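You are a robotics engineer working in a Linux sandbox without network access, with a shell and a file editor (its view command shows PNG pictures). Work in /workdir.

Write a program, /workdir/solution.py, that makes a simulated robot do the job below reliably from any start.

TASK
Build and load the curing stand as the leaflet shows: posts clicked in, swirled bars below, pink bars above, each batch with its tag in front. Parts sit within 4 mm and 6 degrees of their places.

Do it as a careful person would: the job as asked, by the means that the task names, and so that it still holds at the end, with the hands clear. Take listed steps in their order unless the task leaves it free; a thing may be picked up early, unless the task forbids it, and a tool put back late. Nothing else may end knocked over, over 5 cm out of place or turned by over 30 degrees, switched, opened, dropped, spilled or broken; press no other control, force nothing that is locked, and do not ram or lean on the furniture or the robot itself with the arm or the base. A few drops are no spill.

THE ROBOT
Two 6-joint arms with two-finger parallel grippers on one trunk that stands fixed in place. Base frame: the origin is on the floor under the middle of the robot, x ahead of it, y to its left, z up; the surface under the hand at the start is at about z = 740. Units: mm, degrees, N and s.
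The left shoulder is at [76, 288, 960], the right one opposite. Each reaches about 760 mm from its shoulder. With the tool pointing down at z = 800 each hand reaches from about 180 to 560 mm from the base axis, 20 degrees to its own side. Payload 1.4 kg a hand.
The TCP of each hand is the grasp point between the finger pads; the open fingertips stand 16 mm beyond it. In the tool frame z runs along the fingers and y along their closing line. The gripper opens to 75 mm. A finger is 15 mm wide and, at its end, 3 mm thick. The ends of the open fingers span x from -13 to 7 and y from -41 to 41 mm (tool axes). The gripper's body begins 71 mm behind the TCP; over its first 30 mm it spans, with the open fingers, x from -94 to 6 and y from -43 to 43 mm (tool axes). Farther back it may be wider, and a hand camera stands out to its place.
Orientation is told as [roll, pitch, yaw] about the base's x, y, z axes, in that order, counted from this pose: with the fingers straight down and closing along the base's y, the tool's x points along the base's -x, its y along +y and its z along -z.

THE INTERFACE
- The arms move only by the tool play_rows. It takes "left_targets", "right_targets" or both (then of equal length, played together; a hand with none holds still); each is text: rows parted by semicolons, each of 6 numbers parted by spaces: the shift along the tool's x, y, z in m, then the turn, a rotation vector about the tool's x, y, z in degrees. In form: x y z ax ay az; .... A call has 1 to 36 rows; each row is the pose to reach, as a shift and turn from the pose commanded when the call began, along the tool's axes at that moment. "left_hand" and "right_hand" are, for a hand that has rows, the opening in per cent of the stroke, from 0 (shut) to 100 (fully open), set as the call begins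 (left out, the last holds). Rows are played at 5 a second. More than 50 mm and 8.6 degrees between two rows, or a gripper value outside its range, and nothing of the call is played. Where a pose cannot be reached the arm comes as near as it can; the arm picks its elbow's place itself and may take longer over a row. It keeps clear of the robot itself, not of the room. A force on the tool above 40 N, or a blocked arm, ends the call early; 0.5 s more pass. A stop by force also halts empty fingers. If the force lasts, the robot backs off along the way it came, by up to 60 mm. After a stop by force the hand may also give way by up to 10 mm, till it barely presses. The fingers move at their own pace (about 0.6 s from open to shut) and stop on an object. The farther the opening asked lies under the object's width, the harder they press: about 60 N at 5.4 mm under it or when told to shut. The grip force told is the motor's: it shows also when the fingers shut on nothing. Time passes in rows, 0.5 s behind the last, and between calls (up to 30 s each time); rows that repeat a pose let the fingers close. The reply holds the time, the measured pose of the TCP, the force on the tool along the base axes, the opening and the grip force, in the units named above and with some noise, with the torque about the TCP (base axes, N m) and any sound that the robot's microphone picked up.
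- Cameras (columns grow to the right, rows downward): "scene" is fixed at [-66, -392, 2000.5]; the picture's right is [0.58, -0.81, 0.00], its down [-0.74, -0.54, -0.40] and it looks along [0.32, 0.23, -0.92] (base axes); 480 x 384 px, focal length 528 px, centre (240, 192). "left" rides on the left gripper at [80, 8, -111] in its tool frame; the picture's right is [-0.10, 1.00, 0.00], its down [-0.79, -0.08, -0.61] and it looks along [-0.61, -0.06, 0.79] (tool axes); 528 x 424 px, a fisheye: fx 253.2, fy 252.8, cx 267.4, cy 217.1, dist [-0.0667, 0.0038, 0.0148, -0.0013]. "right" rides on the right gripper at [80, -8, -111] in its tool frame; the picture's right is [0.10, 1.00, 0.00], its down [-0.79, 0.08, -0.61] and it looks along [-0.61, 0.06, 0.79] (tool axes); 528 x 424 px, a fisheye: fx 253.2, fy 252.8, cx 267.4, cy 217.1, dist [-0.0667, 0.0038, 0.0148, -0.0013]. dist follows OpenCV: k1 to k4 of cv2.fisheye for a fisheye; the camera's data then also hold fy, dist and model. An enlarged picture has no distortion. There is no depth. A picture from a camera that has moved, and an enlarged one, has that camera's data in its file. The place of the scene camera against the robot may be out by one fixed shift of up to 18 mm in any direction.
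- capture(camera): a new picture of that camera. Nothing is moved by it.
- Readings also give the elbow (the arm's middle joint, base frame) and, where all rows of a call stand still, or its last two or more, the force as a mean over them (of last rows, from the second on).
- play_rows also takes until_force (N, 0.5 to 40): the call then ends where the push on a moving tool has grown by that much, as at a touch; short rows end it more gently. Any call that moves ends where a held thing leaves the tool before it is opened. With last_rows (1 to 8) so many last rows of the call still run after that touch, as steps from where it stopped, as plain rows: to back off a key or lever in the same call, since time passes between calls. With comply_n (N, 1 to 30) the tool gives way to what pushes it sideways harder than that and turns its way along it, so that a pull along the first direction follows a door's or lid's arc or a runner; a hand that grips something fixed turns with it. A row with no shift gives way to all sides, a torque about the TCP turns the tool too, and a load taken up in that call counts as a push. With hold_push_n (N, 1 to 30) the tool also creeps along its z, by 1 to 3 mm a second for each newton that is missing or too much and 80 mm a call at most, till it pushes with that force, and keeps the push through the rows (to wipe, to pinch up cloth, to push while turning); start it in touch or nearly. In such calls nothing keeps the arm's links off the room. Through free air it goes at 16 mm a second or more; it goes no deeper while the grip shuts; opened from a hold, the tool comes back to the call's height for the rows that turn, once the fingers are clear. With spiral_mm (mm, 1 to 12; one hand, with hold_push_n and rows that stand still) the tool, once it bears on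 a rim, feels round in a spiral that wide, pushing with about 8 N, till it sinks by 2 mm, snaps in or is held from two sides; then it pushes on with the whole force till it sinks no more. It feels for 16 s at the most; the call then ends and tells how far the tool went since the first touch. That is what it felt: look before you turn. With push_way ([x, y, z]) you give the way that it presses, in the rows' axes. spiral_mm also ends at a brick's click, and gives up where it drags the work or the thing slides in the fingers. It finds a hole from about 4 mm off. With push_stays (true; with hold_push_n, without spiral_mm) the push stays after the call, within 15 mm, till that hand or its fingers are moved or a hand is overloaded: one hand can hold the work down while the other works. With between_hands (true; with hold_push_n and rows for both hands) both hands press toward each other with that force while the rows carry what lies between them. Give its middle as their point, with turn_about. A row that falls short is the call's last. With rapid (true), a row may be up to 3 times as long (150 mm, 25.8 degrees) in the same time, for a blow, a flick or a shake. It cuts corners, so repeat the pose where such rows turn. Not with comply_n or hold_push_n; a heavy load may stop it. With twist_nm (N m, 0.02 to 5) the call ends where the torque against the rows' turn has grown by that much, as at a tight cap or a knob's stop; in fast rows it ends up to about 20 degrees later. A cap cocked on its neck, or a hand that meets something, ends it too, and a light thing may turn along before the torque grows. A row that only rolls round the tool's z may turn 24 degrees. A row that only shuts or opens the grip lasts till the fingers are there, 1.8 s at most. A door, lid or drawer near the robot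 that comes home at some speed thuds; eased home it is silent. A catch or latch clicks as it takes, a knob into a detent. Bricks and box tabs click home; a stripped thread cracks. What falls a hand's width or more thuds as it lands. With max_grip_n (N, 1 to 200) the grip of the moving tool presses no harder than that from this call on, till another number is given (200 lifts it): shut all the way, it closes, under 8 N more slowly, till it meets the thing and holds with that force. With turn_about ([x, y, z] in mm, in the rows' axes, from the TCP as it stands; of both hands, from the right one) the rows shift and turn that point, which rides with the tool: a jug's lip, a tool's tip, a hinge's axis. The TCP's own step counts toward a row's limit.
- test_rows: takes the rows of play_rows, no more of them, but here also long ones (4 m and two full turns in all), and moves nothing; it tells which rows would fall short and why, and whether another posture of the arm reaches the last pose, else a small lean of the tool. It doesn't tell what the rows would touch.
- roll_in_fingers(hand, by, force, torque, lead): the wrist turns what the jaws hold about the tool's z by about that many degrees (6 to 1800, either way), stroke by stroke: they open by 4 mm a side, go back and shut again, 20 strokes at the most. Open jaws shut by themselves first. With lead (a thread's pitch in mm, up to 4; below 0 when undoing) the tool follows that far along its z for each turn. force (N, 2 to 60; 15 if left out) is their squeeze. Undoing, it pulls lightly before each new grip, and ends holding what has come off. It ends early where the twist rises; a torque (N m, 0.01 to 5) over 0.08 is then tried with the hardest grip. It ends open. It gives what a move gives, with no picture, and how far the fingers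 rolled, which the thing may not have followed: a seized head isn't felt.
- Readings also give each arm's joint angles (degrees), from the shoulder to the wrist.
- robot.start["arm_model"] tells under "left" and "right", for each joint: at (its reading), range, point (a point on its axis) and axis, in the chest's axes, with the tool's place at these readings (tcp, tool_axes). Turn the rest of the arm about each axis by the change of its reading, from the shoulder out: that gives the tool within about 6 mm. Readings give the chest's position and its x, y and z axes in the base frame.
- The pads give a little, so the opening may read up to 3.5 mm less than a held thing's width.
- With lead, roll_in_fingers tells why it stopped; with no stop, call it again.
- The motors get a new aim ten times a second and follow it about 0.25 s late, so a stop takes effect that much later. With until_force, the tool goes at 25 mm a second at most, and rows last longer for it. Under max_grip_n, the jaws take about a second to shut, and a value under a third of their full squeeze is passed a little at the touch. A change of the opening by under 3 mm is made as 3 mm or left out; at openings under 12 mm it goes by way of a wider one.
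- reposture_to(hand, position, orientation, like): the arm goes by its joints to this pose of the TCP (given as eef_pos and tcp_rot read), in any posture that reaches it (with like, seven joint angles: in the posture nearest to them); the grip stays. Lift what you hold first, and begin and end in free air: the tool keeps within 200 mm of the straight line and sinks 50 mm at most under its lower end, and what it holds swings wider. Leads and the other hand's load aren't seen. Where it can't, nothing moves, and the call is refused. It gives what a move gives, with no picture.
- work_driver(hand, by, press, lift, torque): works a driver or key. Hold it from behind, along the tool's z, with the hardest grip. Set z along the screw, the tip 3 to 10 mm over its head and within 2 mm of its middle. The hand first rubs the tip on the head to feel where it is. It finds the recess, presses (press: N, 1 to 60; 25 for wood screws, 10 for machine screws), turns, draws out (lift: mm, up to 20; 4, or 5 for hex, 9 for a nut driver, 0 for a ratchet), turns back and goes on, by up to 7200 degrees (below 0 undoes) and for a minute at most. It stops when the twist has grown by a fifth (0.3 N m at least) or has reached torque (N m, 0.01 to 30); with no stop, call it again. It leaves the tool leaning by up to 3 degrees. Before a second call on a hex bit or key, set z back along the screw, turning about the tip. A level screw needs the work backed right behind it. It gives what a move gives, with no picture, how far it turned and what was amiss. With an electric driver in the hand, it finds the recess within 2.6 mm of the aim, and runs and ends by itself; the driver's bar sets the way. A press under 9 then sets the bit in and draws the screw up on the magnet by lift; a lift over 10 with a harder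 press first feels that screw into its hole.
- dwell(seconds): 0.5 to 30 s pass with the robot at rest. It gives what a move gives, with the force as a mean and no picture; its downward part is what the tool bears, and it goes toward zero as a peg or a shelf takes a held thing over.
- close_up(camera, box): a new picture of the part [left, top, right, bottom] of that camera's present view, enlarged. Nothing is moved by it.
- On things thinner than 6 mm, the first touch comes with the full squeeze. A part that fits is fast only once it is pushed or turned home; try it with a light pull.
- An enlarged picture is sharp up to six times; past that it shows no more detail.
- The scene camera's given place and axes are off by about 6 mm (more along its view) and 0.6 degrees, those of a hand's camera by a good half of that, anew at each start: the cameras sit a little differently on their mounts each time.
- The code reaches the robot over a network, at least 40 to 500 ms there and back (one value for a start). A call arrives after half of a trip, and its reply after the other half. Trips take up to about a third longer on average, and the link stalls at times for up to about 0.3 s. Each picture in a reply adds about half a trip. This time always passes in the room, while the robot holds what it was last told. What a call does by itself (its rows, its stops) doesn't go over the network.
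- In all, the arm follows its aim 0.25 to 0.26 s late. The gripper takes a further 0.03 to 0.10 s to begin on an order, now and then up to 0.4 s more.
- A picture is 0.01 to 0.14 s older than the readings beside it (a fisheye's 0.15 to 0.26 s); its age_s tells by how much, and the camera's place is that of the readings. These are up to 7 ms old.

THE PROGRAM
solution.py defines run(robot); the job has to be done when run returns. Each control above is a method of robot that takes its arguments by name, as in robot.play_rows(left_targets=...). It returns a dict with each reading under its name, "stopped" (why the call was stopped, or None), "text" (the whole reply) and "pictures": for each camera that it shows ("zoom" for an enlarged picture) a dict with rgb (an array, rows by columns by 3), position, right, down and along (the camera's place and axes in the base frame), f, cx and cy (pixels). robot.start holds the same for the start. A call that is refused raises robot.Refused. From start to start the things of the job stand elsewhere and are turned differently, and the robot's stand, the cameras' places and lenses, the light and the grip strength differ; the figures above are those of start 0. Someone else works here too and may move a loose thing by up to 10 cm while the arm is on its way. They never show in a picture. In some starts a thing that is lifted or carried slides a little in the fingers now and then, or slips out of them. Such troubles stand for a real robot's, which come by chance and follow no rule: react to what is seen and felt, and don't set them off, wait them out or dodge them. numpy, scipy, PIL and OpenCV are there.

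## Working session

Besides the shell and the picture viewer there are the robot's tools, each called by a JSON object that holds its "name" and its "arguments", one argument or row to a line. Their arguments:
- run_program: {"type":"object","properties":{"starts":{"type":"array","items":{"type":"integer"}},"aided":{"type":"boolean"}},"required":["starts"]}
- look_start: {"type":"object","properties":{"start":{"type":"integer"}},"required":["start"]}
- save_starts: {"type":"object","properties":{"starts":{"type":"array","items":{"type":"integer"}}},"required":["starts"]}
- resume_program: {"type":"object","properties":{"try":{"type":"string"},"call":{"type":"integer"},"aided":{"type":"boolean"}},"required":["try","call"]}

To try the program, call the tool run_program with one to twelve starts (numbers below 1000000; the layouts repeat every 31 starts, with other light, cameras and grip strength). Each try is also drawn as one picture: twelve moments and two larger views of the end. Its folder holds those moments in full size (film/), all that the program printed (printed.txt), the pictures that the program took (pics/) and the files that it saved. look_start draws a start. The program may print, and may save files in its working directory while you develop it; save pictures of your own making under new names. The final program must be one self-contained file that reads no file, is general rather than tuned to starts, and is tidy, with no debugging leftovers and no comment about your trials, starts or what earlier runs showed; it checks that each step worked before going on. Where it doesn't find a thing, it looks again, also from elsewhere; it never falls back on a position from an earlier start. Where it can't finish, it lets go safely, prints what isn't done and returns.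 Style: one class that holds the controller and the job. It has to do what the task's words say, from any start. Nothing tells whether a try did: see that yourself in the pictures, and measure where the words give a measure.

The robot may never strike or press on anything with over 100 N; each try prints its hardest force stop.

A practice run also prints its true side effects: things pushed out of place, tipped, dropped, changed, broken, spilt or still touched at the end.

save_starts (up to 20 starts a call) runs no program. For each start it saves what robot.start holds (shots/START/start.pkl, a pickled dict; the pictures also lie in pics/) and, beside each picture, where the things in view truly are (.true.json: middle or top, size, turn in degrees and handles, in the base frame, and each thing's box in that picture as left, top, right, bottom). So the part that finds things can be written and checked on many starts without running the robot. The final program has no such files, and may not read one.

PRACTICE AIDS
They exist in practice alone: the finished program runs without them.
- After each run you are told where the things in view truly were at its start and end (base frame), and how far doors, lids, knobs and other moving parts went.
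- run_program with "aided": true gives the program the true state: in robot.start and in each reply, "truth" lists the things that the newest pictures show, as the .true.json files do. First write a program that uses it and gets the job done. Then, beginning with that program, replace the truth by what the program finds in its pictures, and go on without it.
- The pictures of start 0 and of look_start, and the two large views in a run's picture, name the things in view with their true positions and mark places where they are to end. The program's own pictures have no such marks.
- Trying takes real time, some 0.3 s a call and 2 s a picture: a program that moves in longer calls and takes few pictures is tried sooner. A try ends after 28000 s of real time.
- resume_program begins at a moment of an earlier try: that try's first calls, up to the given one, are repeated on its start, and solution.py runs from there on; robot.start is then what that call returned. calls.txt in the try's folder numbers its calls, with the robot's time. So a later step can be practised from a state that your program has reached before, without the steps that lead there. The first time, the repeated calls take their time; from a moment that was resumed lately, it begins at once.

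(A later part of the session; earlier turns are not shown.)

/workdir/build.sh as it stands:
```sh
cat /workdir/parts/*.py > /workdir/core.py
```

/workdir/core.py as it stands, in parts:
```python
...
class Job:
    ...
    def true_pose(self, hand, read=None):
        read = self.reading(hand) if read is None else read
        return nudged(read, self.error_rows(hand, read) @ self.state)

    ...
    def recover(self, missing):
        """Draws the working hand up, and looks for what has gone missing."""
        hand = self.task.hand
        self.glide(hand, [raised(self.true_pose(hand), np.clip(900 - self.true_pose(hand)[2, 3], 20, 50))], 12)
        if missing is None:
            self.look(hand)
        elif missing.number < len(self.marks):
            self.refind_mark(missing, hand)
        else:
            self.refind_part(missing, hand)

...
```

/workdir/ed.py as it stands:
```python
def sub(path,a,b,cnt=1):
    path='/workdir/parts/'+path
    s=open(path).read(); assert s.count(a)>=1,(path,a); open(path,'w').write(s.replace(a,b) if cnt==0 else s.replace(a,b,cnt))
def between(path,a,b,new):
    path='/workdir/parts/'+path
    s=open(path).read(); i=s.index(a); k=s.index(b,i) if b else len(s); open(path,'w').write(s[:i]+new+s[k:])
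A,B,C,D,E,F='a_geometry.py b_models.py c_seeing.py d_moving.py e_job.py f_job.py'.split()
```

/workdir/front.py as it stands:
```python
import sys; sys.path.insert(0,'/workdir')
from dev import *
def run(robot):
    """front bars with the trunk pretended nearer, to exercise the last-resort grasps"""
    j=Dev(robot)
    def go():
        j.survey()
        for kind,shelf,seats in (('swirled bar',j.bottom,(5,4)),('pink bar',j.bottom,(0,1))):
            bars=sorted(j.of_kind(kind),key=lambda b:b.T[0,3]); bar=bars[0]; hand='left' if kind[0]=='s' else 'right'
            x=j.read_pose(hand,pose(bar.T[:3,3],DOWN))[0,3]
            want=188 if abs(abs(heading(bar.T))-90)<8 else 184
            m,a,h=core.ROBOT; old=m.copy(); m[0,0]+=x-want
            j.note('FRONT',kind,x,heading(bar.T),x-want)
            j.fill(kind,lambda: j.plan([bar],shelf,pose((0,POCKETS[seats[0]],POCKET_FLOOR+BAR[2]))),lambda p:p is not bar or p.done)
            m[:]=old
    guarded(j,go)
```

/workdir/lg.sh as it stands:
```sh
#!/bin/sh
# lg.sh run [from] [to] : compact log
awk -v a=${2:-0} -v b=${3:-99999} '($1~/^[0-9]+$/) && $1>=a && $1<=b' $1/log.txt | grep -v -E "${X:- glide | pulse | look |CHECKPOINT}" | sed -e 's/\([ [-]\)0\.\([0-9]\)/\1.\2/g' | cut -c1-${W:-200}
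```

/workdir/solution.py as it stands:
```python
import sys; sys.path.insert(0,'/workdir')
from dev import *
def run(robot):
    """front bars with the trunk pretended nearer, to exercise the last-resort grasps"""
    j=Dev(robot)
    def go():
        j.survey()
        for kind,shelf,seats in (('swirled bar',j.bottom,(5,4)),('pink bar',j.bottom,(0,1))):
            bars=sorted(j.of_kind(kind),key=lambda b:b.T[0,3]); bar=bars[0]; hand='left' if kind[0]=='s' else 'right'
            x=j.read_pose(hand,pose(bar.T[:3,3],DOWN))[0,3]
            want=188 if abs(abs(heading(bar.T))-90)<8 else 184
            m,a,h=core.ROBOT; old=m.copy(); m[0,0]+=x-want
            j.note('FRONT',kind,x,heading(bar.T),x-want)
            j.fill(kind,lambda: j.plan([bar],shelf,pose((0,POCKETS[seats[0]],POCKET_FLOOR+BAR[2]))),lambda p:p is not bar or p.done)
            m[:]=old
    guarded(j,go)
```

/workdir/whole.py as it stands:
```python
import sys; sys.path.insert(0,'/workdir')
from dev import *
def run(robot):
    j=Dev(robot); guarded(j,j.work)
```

{"name": "run_program", "arguments": {
  "starts": [124,126,128,129,130,131,132]
}}

```text
start 124: the program ran to its end; ended at 357 s after 75 calls; force stops 0; side effects: none; picture: runs/041_start124/film.png
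truly, at the start (base frame, mm): bottom slatted shelf middle [408.0, -118.0, 748.0], turned -92.0 degrees; green-ended shelf middle [243.0, -127.0, 748.0], turned -93.0 degrees; swirled soap bar middle [209.0, 144.0, 770.0], turned -111.0 degrees; swirled soap bar middle [273.0, 133.0, 770.0], turned -90.0 degrees; swirled soap bar middle [337.0, 144.0, 770.0], turned -81.0 degrees; swirled soap bar middle [403.0, 133.0, 770.0], turned -92.0 degrees; swirled soap bar middle [458.0, 150.0, 770.0], turned -94.0 degrees; swirled soap bar middle [528.0, 144.0, 770.0], turned -86.0 degrees; batch tag middle [538.0, 32.0, 764.0], turned -94.0 degrees; rose clay soap bar middle [210.0, -376.0, 770.0], turned -106.0 degrees; rose clay soap bar middle [267.0, -377.0, 770.0], turned -90.0 degrees; rose clay soap bar middle [330.0, -396.0, 770.0], turned -94.0 degrees; rose clay soap bar middle [389.0, -393.0, 770.0], turned -95.0 degrees; rose clay soap bar middle [450.0, -371.0, 770.0], turned -70.0 degrees; rose clay soap bar middle [523.0, -404.0, 770.0], turned -102.0 degrees; batch tag middle [520.0, -238.0, 764.0], turned -94.0 degrees
truly, at the end (base frame, mm): bottom slatted shelf middle [407.0, -118.0, 748.0], turned -92.0 degrees; green-ended shelf middle [243.0, -127.0, 748.0], turned -93.0 degrees; swirled soap bar middle [420.0, 1.0, 778.0], turned -2.0 degrees; swirled soap bar middle [273.0, 133.0, 770.0], turned -90.0 degrees; swirled soap bar middle [337.0, 144.0, 770.0], turned -81.0 degrees; swirled soap bar middle [403.0, 133.0, 770.0], turned -92.0 degrees; swirled soap bar middle [458.0, 150.0, 770.0], turned -94.0 degrees; swirled soap bar middle [528.0, 144.0, 770.0], turned -86.0 degrees; batch tag middle [538.0, 32.0, 764.0], turned -94.0 degrees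; rose clay soap bar middle [210.0, -376.0, 770.0], turned -106.0 degrees; rose clay soap bar middle [267.0, -377.0, 770.0], turned -90.0 degrees; rose clay soap bar middle [330.0, -396.0, 770.0], turned -94.0 degrees; rose clay soap bar middle [389.0, -393.0, 770.0], turned -95.0 degrees; rose clay soap bar middle [450.0, -371.0, 770.0], turned -70.0 degrees; rose clay soap bar middle [523.0, -404.0, 770.0], turned -102.0 degrees; batch tag middle [520.0, -238.0, 764.0], turned -94.0 degrees
core.Trouble: no arm reaches

start 126: the program ran to its end; ended at 201 s after 38 calls; force stops 0; side effects: none; picture: runs/041_start126/film.png
truly, at the start (base frame, mm): bottom slatted shelf middle [415.0, -20.0, 748.0], turned -90.0 degrees; green-ended shelf middle [267.0, -7.0, 748.0], turned -90.0 degrees; swirled soap bar middle [199.0, 224.0, 770.0], turned -78.0 degrees; swirled soap bar middle [279.0, 245.0, 770.0], turned -85.0 degrees; swirled soap bar middle [339.0, 235.0, 770.0], turned -92.0 degrees; swirled soap bar middle [395.0, 262.0, 770.0], turned -81.0 degrees; swirled soap bar middle [450.0, 240.0, 770.0], turned -95.0 degrees; swirled soap bar middle [562.0, 241.0, 770.0], turned -77.0 degrees; batch tag middle [525.0, 100.0, 764.0], turned -87.0 degrees; rose clay soap bar middle [200.0, -275.0, 770.0], turned -95.0 degrees; rose clay soap bar middle [278.0, -255.0, 770.0], turned -85.0 degrees; rose clay soap bar middle [338.0, -300.0, 770.0], turned -92.0 degrees; rose clay soap bar middle [397.0, -304.0, 770.0], turned -86.0 degrees; rose clay soap bar middle [450.0, -297.0, 770.0], turned -87.0 degrees; rose clay soap bar middle [519.0, -273.0, 770.0], turned -93.0 degrees; batch tag middle [537.0, -170.0, 764.0], turned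 -87.0 degrees
truly, at the end (base frame, mm): bottom slatted shelf middle [415.0, -20.0, 748.0], turned -90.0 degrees; green-ended shelf middle [267.0, -7.0, 748.0], turned -90.0 degrees; swirled soap bar middle [199.0, 224.0, 770.0], turned -78.0 degrees; swirled soap bar middle [279.0, 245.0, 770.0], turned -85.0 degrees; swirled soap bar middle [339.0, 235.0, 770.0], turned -92.0 degrees; swirled soap bar middle [395.0, 262.0, 770.0], turned -81.0 degrees; swirled soap bar middle [450.0, 240.0, 770.0], turned -95.0 degrees; swirled soap bar middle [562.0, 241.0, 770.0], turned -77.0 degrees; batch tag middle [525.0, 100.0, 764.0], turned -87.0 degrees; rose clay soap bar middle [200.0, -275.0, 770.0], turned -95.0 degrees; rose clay soap bar middle [278.0, -255.0, 770.0], turned -85.0 degrees; rose clay soap bar middle [338.0, -300.0, 770.0], turned -92.0 degrees; rose clay soap bar middle [397.0, -304.0, 770.0], turned -86.0 degrees; rose clay soap bar middle [450.0, -297.0, 770.0], turned -87.0 degrees; rose clay soap bar middle [519.0, -273.0, 770.0], turned -93.0 degrees; batch tag middle [537.0, -170.0, 764.0], turned -87.0 degrees
core.Trouble: no arm reaches

start 128: the program ran to its end; ended at 385 s after 87 calls; force stops 0; side effects: none; picture: runs/041_start128/film.png
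truly, at the start (base frame, mm): bottom slatted shelf middle [417.0, 76.0, 748.0], turned -94.0 degrees; green-ended shelf middle [245.0, 84.0, 748.0], turned -89.0 degrees; swirled soap bar middle [201.0, 346.0, 770.0], turned -86.0 degrees; swirled soap bar middle [253.0, 367.0, 770.0], turned -88.0 degrees; swirled soap bar middle [340.0, 316.0, 770.0], turned -94.0 degrees; swirled soap bar middle [392.0, 358.0, 770.0], turned -83.0 degrees; swirled soap bar middle [459.0, 361.0, 770.0], turned -98.0 degrees; swirled soap bar middle [519.0, 352.0, 770.0], turned -85.0 degrees; batch tag middle [544.0, 212.0, 764.0], turned -93.0 degrees; rose clay soap bar middle [213.0, -150.0, 770.0], turned -86.0 degrees; rose clay soap bar middle [273.0, -226.0, 770.0], turned -84.0 degrees; rose clay soap bar middle [325.0, -175.0, 770.0], turned -90.0 degrees; rose clay soap bar middle [389.0, -185.0, 770.0], turned -70.0 degrees; rose clay soap bar middle [455.0, -212.0, 770.0], turned -101.0 degrees; rose clay soap bar middle [545.0, -199.0, 770.0], turned -103.0 degrees; batch tag middle [532.0, -57.0, 764.0], turned -93.0 degrees
truly, at the end (base frame, mm): bottom slatted shelf middle [417.0, 76.0, 748.0], turned -94.0 degrees; green-ended shelf middle [245.0, 84.0, 748.0], turned -89.0 degrees; swirled soap bar middle [433.0, 195.0, 778.0], turned 176.0 degrees; swirled soap bar middle [255.0, 368.0, 770.0], turned -86.0 degrees; swirled soap bar middle [340.0, 316.0, 770.0], turned -94.0 degrees; swirled soap bar middle [392.0, 358.0, 770.0], turned -83.0 degrees; swirled soap bar middle [459.0, 361.0, 770.0], turned -98.0 degrees; swirled soap bar middle [519.0, 352.0, 770.0], turned -85.0 degrees; batch tag middle [544.0, 212.0, 764.0], turned -93.0 degrees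; rose clay soap bar middle [213.0, -150.0, 770.0], turned -86.0 degrees; rose clay soap bar middle [273.0, -226.0, 770.0], turned -84.0 degrees; rose clay soap bar middle [325.0, -175.0, 770.0], turned -90.0 degrees; rose clay soap bar middle [389.0, -185.0, 770.0], turned -70.0 degrees; rose clay soap bar middle [455.0, -212.0, 770.0], turned -101.0 degrees; rose clay soap bar middle [545.0, -199.0, 770.0], turned -103.0 degrees; batch tag middle [532.0, -57.0, 764.0], turned -93.0 degrees
core.Trouble: no arm reaches

start 129: the program ran to its end; ended at 268 s after 47 calls; force stops 0; side effects: none; picture: runs/041_start129/film.png
truly, at the start (base frame, mm): bottom slatted shelf middle [415.0, -75.0, 748.0], turned -88.0 degrees; green-ended shelf middle [241.0, -55.0, 748.0], turned -90.0 degrees; swirled soap bar middle [206.0, 214.0, 770.0], turned -107.0 degrees; swirled soap bar middle [270.0, 175.0, 770.0], turned -88.0 degrees; swirled soap bar middle [327.0, 211.0, 770.0], turned -77.0 degrees; swirled soap bar middle [390.0, 211.0, 770.0], turned -93.0 degrees; swirled soap bar middle [458.0, 203.0, 770.0], turned -84.0 degrees; swirled soap bar middle [540.0, 148.0, 770.0], turned -85.0 degrees; batch tag middle [531.0, 52.0, 764.0], turned -89.0 degrees; rose clay soap bar middle [206.0, -312.0, 770.0], turned -98.0 degrees; rose clay soap bar middle [257.0, -355.0, 770.0], turned -91.0 degrees; rose clay soap bar middle [323.0, -336.0, 770.0], turned -80.0 degrees; rose clay soap bar middle [404.0, -325.0, 770.0], turned -94.0 degrees; rose clay soap bar middle [461.0, -348.0, 770.0], turned -85.0 degrees; rose clay soap bar middle [594.0, -321.0, 770.0], turned -102.0 degrees; batch tag middle [534.0, -218.0, 764.0], turned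 -89.0 degrees
truly, at the end (base frame, mm): bottom slatted shelf middle [415.0, -75.0, 748.0], turned -88.0 degrees; green-ended shelf middle [241.0, -55.0, 748.0], turned -90.0 degrees; swirled soap bar middle [206.0, 214.0, 770.0], turned -107.0 degrees; swirled soap bar middle [270.0, 175.0, 770.0], turned -88.0 degrees; swirled soap bar middle [327.0, 211.0, 770.0], turned -77.0 degrees; swirled soap bar middle [390.0, 211.0, 770.0], turned -93.0 degrees; swirled soap bar middle [458.0, 203.0, 770.0], turned -84.0 degrees; swirled soap bar middle [540.0, 148.0, 770.0], turned -85.0 degrees; batch tag middle [531.0, 52.0, 764.0], turned -89.0 degrees; rose clay soap bar middle [206.0, -312.0, 770.0], turned -98.0 degrees; rose clay soap bar middle [257.0, -355.0, 770.0], turned -91.0 degrees; rose clay soap bar middle [323.0, -336.0, 770.0], turned -80.0 degrees; rose clay soap bar middle [404.0, -325.0, 770.0], turned -94.0 degrees; rose clay soap bar middle [461.0, -348.0, 770.0], turned -85.0 degrees; rose clay soap bar middle [594.0, -321.0, 770.0], turned -102.0 degrees; batch tag middle [534.0, -218.0, 764.0], turned -89.0 degrees
core.Trouble: no arm reaches

start 130: the program ran to its end; ended at 228 s after 51 calls; force stops 0; side effects: none; picture: runs/041_start130/film.png
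truly, at the start (base frame, mm): bottom slatted shelf middle [444.0, 89.0, 748.0], turned -86.0 degrees; green-ended shelf middle [252.0, 69.0, 748.0], turned -95.0 degrees; swirled soap bar middle [214.0, 338.0, 770.0], turned -87.0 degrees; swirled soap bar middle [275.0, 323.0, 770.0], turned -74.0 degrees; swirled soap bar middle [334.0, 328.0, 770.0], turned -85.0 degrees; swirled soap bar middle [392.0, 320.0, 770.0], turned -89.0 degrees; swirled soap bar middle [457.0, 353.0, 770.0], turned -102.0 degrees; swirled soap bar middle [566.0, 310.0, 770.0], turned -98.0 degrees; batch tag middle [562.0, 179.0, 764.0], turned -89.0 degrees; rose clay soap bar middle [193.0, -220.0, 770.0], turned -76.0 degrees; rose clay soap bar middle [258.0, -175.0, 770.0], turned -93.0 degrees; rose clay soap bar middle [336.0, -174.0, 770.0], turned -85.0 degrees; rose clay soap bar middle [393.0, -205.0, 770.0], turned -91.0 degrees; rose clay soap bar middle [453.0, -186.0, 770.0], turned -107.0 degrees; rose clay soap bar middle [525.0, -188.0, 770.0], turned -87.0 degrees; batch tag middle [568.0, -91.0, 764.0], turned -89.0 degrees
truly, at the end (base frame, mm): bottom slatted shelf middle [444.0, 89.0, 748.0], turned -86.0 degrees; green-ended shelf middle [252.0, 69.0, 748.0], turned -95.0 degrees; swirled soap bar middle [214.0, 338.0, 770.0], turned -87.0 degrees; swirled soap bar middle [275.0, 323.0, 770.0], turned -74.0 degrees; swirled soap bar middle [334.0, 328.0, 770.0], turned -85.0 degrees; swirled soap bar middle [392.0, 320.0, 770.0], turned -89.0 degrees; swirled soap bar middle [457.0, 353.0, 770.0], turned -102.0 degrees; swirled soap bar middle [566.0, 310.0, 770.0], turned -98.0 degrees; batch tag middle [562.0, 179.0, 764.0], turned -89.0 degrees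; rose clay soap bar middle [193.0, -220.0, 770.0], turned -76.0 degrees; rose clay soap bar middle [258.0, -175.0, 770.0], turned -93.0 degrees; rose clay soap bar middle [336.0, -174.0, 770.0], turned -85.0 degrees; rose clay soap bar middle [393.0, -205.0, 770.0], turned -91.0 degrees; rose clay soap bar middle [453.0, -186.0, 770.0], turned -107.0 degrees; rose clay soap bar middle [525.0, -188.0, 770.0], turned -87.0 degrees; batch tag middle [568.0, -91.0, 764.0], turned -89.0 degrees
core.Trouble: no arm reaches

start 131: the program ran to its end; ended at 249 s after 46 calls; force stops 0; side effects: none; picture: runs/041_start131/film.png
truly, at the start (base frame, mm): bottom slatted shelf middle [413.0, -81.0, 748.0], turned -94.0 degrees; green-ended shelf middle [240.0, -80.0, 748.0], turned -88.0 degrees; swirled soap bar middle [211.0, 163.0, 770.0], turned -90.0 degrees; swirled soap bar middle [262.0, 151.0, 770.0], turned -94.0 degrees; swirled soap bar middle [343.0, 186.0, 770.0], turned -91.0 degrees; swirled soap bar middle [391.0, 204.0, 770.0], turned -94.0 degrees; swirled soap bar middle [446.0, 172.0, 770.0], turned -79.0 degrees; swirled soap bar middle [526.0, 193.0, 770.0], turned -77.0 degrees; batch tag middle [547.0, 79.0, 764.0], turned -94.0 degrees; rose clay soap bar middle [209.0, -362.0, 770.0], turned -104.0 degrees; rose clay soap bar middle [267.0, -352.0, 770.0], turned -95.0 degrees; rose clay soap bar middle [314.0, -323.0, 770.0], turned -90.0 degrees; rose clay soap bar middle [370.0, -334.0, 770.0], turned -88.0 degrees; rose clay soap bar middle [447.0, -346.0, 770.0], turned -92.0 degrees; rose clay soap bar middle [519.0, -315.0, 770.0], turned -112.0 degrees; batch tag middle [529.0, -190.0, 764.0], turned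 -94.0 degrees
truly, at the end (base frame, mm): bottom slatted shelf middle [413.0, -81.0, 748.0], turned -94.0 degrees; green-ended shelf middle [240.0, -80.0, 748.0], turned -88.0 degrees; swirled soap bar middle [211.0, 163.0, 770.0], turned -90.0 degrees; swirled soap bar middle [262.0, 151.0, 770.0], turned -94.0 degrees; swirled soap bar middle [343.0, 186.0, 770.0], turned -91.0 degrees; swirled soap bar middle [391.0, 204.0, 770.0], turned -94.0 degrees; swirled soap bar middle [446.0, 172.0, 770.0], turned -79.0 degrees; swirled soap bar middle [526.0, 193.0, 770.0], turned -77.0 degrees; batch tag middle [547.0, 79.0, 764.0], turned -94.0 degrees; rose clay soap bar middle [209.0, -362.0, 770.0], turned -104.0 degrees; rose clay soap bar middle [267.0, -352.0, 770.0], turned -95.0 degrees; rose clay soap bar middle [370.0, -334.0, 770.0], turned -88.0 degrees; rose clay soap bar middle [447.0, -346.0, 770.0], turned -92.0 degrees; rose clay soap bar middle [519.0, -315.0, 770.0], turned -112.0 degrees; batch tag middle [529.0, -190.0, 764.0], turned -94.0 degrees; corner post middle [543.0, 19.0, 805.0], turned 86.0 degrees
core.Trouble: no arm reaches

start 132: the program ran to its end; ended at 303 s after 64 calls; force stops 0; side effects: none; picture: runs/041_start132/film.png
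truly, at the start (base frame, mm): bottom slatted shelf middle [422.0, 80.0, 748.0], turned -91.0 degrees; green-ended shelf middle [240.0, 82.0, 748.0], turned -91.0 degrees; swirled soap bar middle [209.0, 319.0, 770.0], turned -78.0 degrees; swirled soap bar middle [266.0, 348.0, 770.0], turned -87.0 degrees; swirled soap bar middle [322.0, 323.0, 770.0], turned -83.0 degrees; swirled soap bar middle [401.0, 369.0, 770.0], turned -88.0 degrees; swirled soap bar middle [450.0, 326.0, 770.0], turned -86.0 degrees; swirled soap bar middle [525.0, 344.0, 770.0], turned -100.0 degrees; batch tag middle [558.0, 204.0, 764.0], turned -96.0 degrees; rose clay soap bar middle [207.0, -153.0, 770.0], turned -101.0 degrees; rose clay soap bar middle [263.0, -180.0, 770.0], turned -90.0 degrees; rose clay soap bar middle [327.0, -212.0, 770.0], turned -100.0 degrees; rose clay soap bar middle [397.0, -187.0, 770.0], turned -91.0 degrees; rose clay soap bar middle [457.0, -193.0, 770.0], turned -86.0 degrees; rose clay soap bar middle [529.0, -164.0, 770.0], turned -56.0 degrees; batch tag middle [530.0, -65.0, 764.0], turned -96.0 degrees
truly, at the end (base frame, mm): bottom slatted shelf middle [421.0, 80.0, 748.0], turned -91.0 degrees; green-ended shelf middle [240.0, 82.0, 748.0], turned -91.0 degrees; swirled soap bar middle [429.0, 201.0, 778.0], turned 179.0 degrees; swirled soap bar middle [266.0, 348.0, 770.0], turned -87.0 degrees; swirled soap bar middle [322.0, 323.0, 770.0], turned -83.0 degrees; swirled soap bar middle [401.0, 369.0, 770.0], turned -88.0 degrees; swirled soap bar middle [450.0, 326.0, 770.0], turned -86.0 degrees; swirled soap bar middle [525.0, 344.0, 770.0], turned -100.0 degrees; batch tag middle [558.0, 204.0, 764.0], turned -96.0 degrees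; rose clay soap bar middle [207.0, -153.0, 770.0], turned -101.0 degrees; rose clay soap bar middle [263.0, -180.0, 770.0], turned -90.0 degrees; rose clay soap bar middle [327.0, -212.0, 770.0], turned -100.0 degrees; rose clay soap bar middle [397.0, -187.0, 770.0], turned -91.0 degrees; rose clay soap bar middle [457.0, -193.0, 770.0], turned -86.0 degrees; rose clay soap bar middle [529.0, -164.0, 770.0], turned -56.0 degrees; batch tag middle [530.0, -65.0, 764.0], turned -96.0 degrees
core.Trouble: no arm reaches
```

```bash
cd /workdir; for s in 124 128 132 130 129 131; do echo == $s; sh lg.sh runs/041_start$s | grep -E 'FRONT|plan|closed|drawn|BLOCKED|SHORT|result|at grasp' | cut -c1-150; done
```

```text
== 124
23 59 FRONT swirled bar 212.12 67.76 28.12
23 59 plan swirled bar 12 left turn 0 0 tilt 10.00 lean 21 at [20.0 .00 22.0] open 41 spare 2
27 94 plan swirled bar 12 left turn 180 0 tilt 20.00 lean -17 at [-20.0 .00 22.0] open 44 spare .50
30 129 plan swirled bar 12 left turn 180 0 tilt 20.00 lean -17 at [-20.0 .00 22.0] open 41 spare .50
36 161 at grasp [.21 1.01 .89 .14 .89 .62]
37 164 closed 27.80 30.00
53 188 result swirled bar [.90 -.55 -.20 -.43 -.78 -.60] .96
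53 188 FRONT pink bar 212.41 73.17 28.41
53 188 plan pink bar 13 right turn 0 0 tilt -10.00 lean 17 at [20.0 .00 22.0] open 38 spare .50
68 336 SHORT 5 ['an: row 1 (row 1: joint 4 at its end (1 is at the shoulder); short by 5.0 mm and .0 degrees)']
69 337 SHORT 3 ['an: row 1 (row 1: joint 4 at its end (1 is at the shoulder); short by 21.0 mm and .0 degrees)']
70 338 SHORT 1 ['an: row 1 (row 1: joint 4 at its end (1 is at the shoulder); short by 23.0 mm and .0 degrees)']
72 354 SHORT 5 ['an: row 1 (row 1: joint 4 at its end (1 is at the shoulder); short by 8.0 mm and 1.0 degrees)']
73 355 SHORT 3 ['an: row 1 (row 1: joint 4 at its end (1 is at the shoulder); short by 20.0 mm and .0 degrees)']
74 356 SHORT 1 ['an: row 1 (row 1: joint 4 at its end (1 is at the shoulder); short by 25.0 mm and .0 degrees)']
== 128
29 68 FRONT swirled bar 202.03 -84.69 14.03
29 68 plan swirled bar 8 left turn 180 0 tilt 10.00 lean 21 at [.00 .00 22.0] open 41 spare 2
35 114 plan swirled bar 8 left turn 180 0 tilt 10.00 lean 21 at [-20.0 .00 22.0] open 41 spare .50
44 139 at grasp [-1.49 .72 1.69 -.05 -.14 -.19]
45 141 closed 27.70 26.40
66 168 result swirled bar [-.13 -.16 -.18 .09 -.96 -.17] .89
66 168 FRONT pink bar 219.44 95.18 31.44
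66 168 plan pink bar 18 right turn 0 0 tilt 10.00 lean 17 at [.00 .00 22.0] open 41 spare 2
70 194 plan pink bar 18 right turn 0 0 tilt 10.00 lean 17 at [.00 .00 22.0] open 38 spare .50
85 384 SHORT 5 ['an: row 3 (row 3: joint 4 at its end (1 is at the shoulder); short by 8.0 mm and 1.0 degrees)']
86 385 SHORT 1 ['an: row 1 (row 1: joint 4 at its end (1 is at the shoulder); short by 18.0 mm and 1.0 degrees)']
== 132
23 64 FRONT swirled bar 208.48 -78.91 24.48
23 64 plan swirled bar 9 left turn 180 0 tilt 10.00 lean 21 at [-20.0 .00 22.0] open 41 spare 2
27 94 plan swirled bar 9 left turn 180 0 tilt 20.00 lean 21 at [-20.0 .00 22.0] open 41 spare .50
30 116 at grasp [.08 .31 1.74 -.60 .29 -.23]
31 119 closed 27.90 25.50
50 147 result swirled bar [.88 .66 .34 -.72 2.81 -.83] .94
50 147 FRONT pink bar 208.82 78.91 24.82
== 130
29 68 FRONT swirled bar 217.70 -87.88 29.70
29 68 plan swirled bar 9 left turn 180 0 tilt 10.00 lean 21 at [-20.0 .00 22.0] open 41 spare 2
42 189 SHORT 5 ['n: row 4 (row 4: joint 4 at its end (1 is at the shoulder); short by 5.0 mm and .0 degrees)']
44 207 SHORT 5 ['n: row 1 (row 1: joint 4 at its end (1 is at the shoulder); short by 7.0 mm and .0 degrees)']
45 208 SHORT 3 ['n: row 1 (row 1: joint 4 at its end (1 is at the shoulder); short by 20.0 mm and .0 degrees)']
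46 209 SHORT 1 ['n: row 1 (row 1: joint 4 at its end (1 is at the shoulder); short by 23.0 mm and .0 degrees)']
48 227 SHORT 5 ['n: row 1 (row 1: joint 4 at its end (1 is at the shoulder); short by 7.0 mm and .0 degrees)']
49 227 SHORT 3 ['n: row 1 (row 1: joint 4 at its end (1 is at the shoulder); short by 22.0 mm and 1.0 degrees)']
50 228 SHORT 1 ['n: row 1 (row 1: joint 4 at its end (1 is at the shoulder); short by 24.0 mm and 1.0 degrees)']
== 129
23 59 FRONT swirled bar 209.38 72.66 25.38
23 59 plan swirled bar 12 left turn 180 0 tilt 28.00 lean -17 at [-20.0 .00 22.0] open 41 spare 2
37 216 SHORT 5 ['n: row 3 (row 3: joint 4 at its end (1 is at the shoulder); short by 6.0 mm and .0 degrees)']
38 217 SHORT 1 ['n: row 1 (row 1: joint 4 at its end (1 is at the shoulder); short by 15.0 mm and .0 degrees)']
40 241 SHORT 5 ['n: row 1 (row 1: joint 4 at its end (1 is at the shoulder); short by 6.0 mm and .0 degrees)']
41 242 SHORT 3 ['n: row 1 (row 1: joint 4 at its end (1 is at the shoulder); short by 21.0 mm and 1.0 degrees)']
42 243 SHORT 1 ['n: row 1 (row 1: joint 4 at its end (1 is at the shoulder); short by 24.0 mm and .0 degrees)']
44 267 SHORT 5 ['n: row 1 (row 1: joint 4 at its end (1 is at the shoulder); short by 6.0 mm and .0 degrees)']
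45 268 SHORT 3 ['n: row 1 (row 1: joint 4 at its end (1 is at the shoulder); short by 20.0 mm and .0 degrees)']
46 268 SHORT 1 ['n: row 1 (row 1: joint 4 at its end (1 is at the shoulder); short by 24.0 mm and 1.0 degrees)']
== 131
23 63 FRONT swirled bar 207.55 -90.69 19.55
23 63 plan swirled bar 7 right turn 180 0 tilt 10.00 lean 21 at [.00 .00 22.0] open 41 spare 2
33 176 SHORT 5 ['an: row 3 (row 3: joint 4 at its end (1 is at the shoulder); short by 21.0 mm and 2.0 degrees)']
34 177 SHORT 1 ['an: row 1 (row 1: joint 4 at its end (1 is at the shoulder); short by 12.0 mm and .0 degrees)']
36 200 SHORT 6 ['an: row 3 (row 3: joint 4 at its end (1 is at the shoulder); short by 7.0 mm and .0 degrees)']
37 200 SHORT 2 ['an: row 1 (row 1: joint 4 at its end (1 is at the shoulder); short by 21.0 mm and 1.0 degrees)']
39 222 SHORT 6 ['an: row 2 (row 2: joint 4 at its end (1 is at the shoulder); short by 5.0 mm and .0 degrees)']
40 223 SHORT 3 ['an: row 1 (row 1: joint 4 at its end (1 is at the shoulder); short by 9.0 mm and .0 degrees)']
41 224 SHORT 1 ['an: row 1 (row 1: joint 4 at its end (1 is at the shoulder); short by 25.0 mm and 2.0 degrees)']
43 246 SHORT 7 ['an: row 3 (row 3: joint 4 at its end (1 is at the shoulder); short by 7.0 mm and .0 degrees)']
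44 247 SHORT 3 ['an: row 1 (row 1: joint 4 at its end (1 is at the shoulder); short by 9.0 mm and 1.0 degrees)']
45 248 SHORT 1 ['an: row 1 (row 1: joint 4 at its end (1 is at the shoulder); short by 24.0 mm and 1.0 degrees)']
```

```bash
cd /workdir && python3 - <<'E'
from ed import *
sub(F,"np.clip(900 - self.true_pose(hand)[2, 3], 20, 50)","np.clip(960 - self.true_pose(hand)[2, 3], 0, 45)")
E
sh build.sh && cp whole.py solution.py && cp core.py core_run042.py; cat > chk.py <<'E'
"""judge from printed result text: not used by the solution"""
E
ls runs/039_start93 | grep -v -E '^(o|v|z|ck)[0-9]' ; cat runs/039_start93/printed.txt | cut -c1-200
```

```text
calls.txt
film
film.png
log.txt
pics
printed.txt
solution.py
The stand is built and loaded.
```

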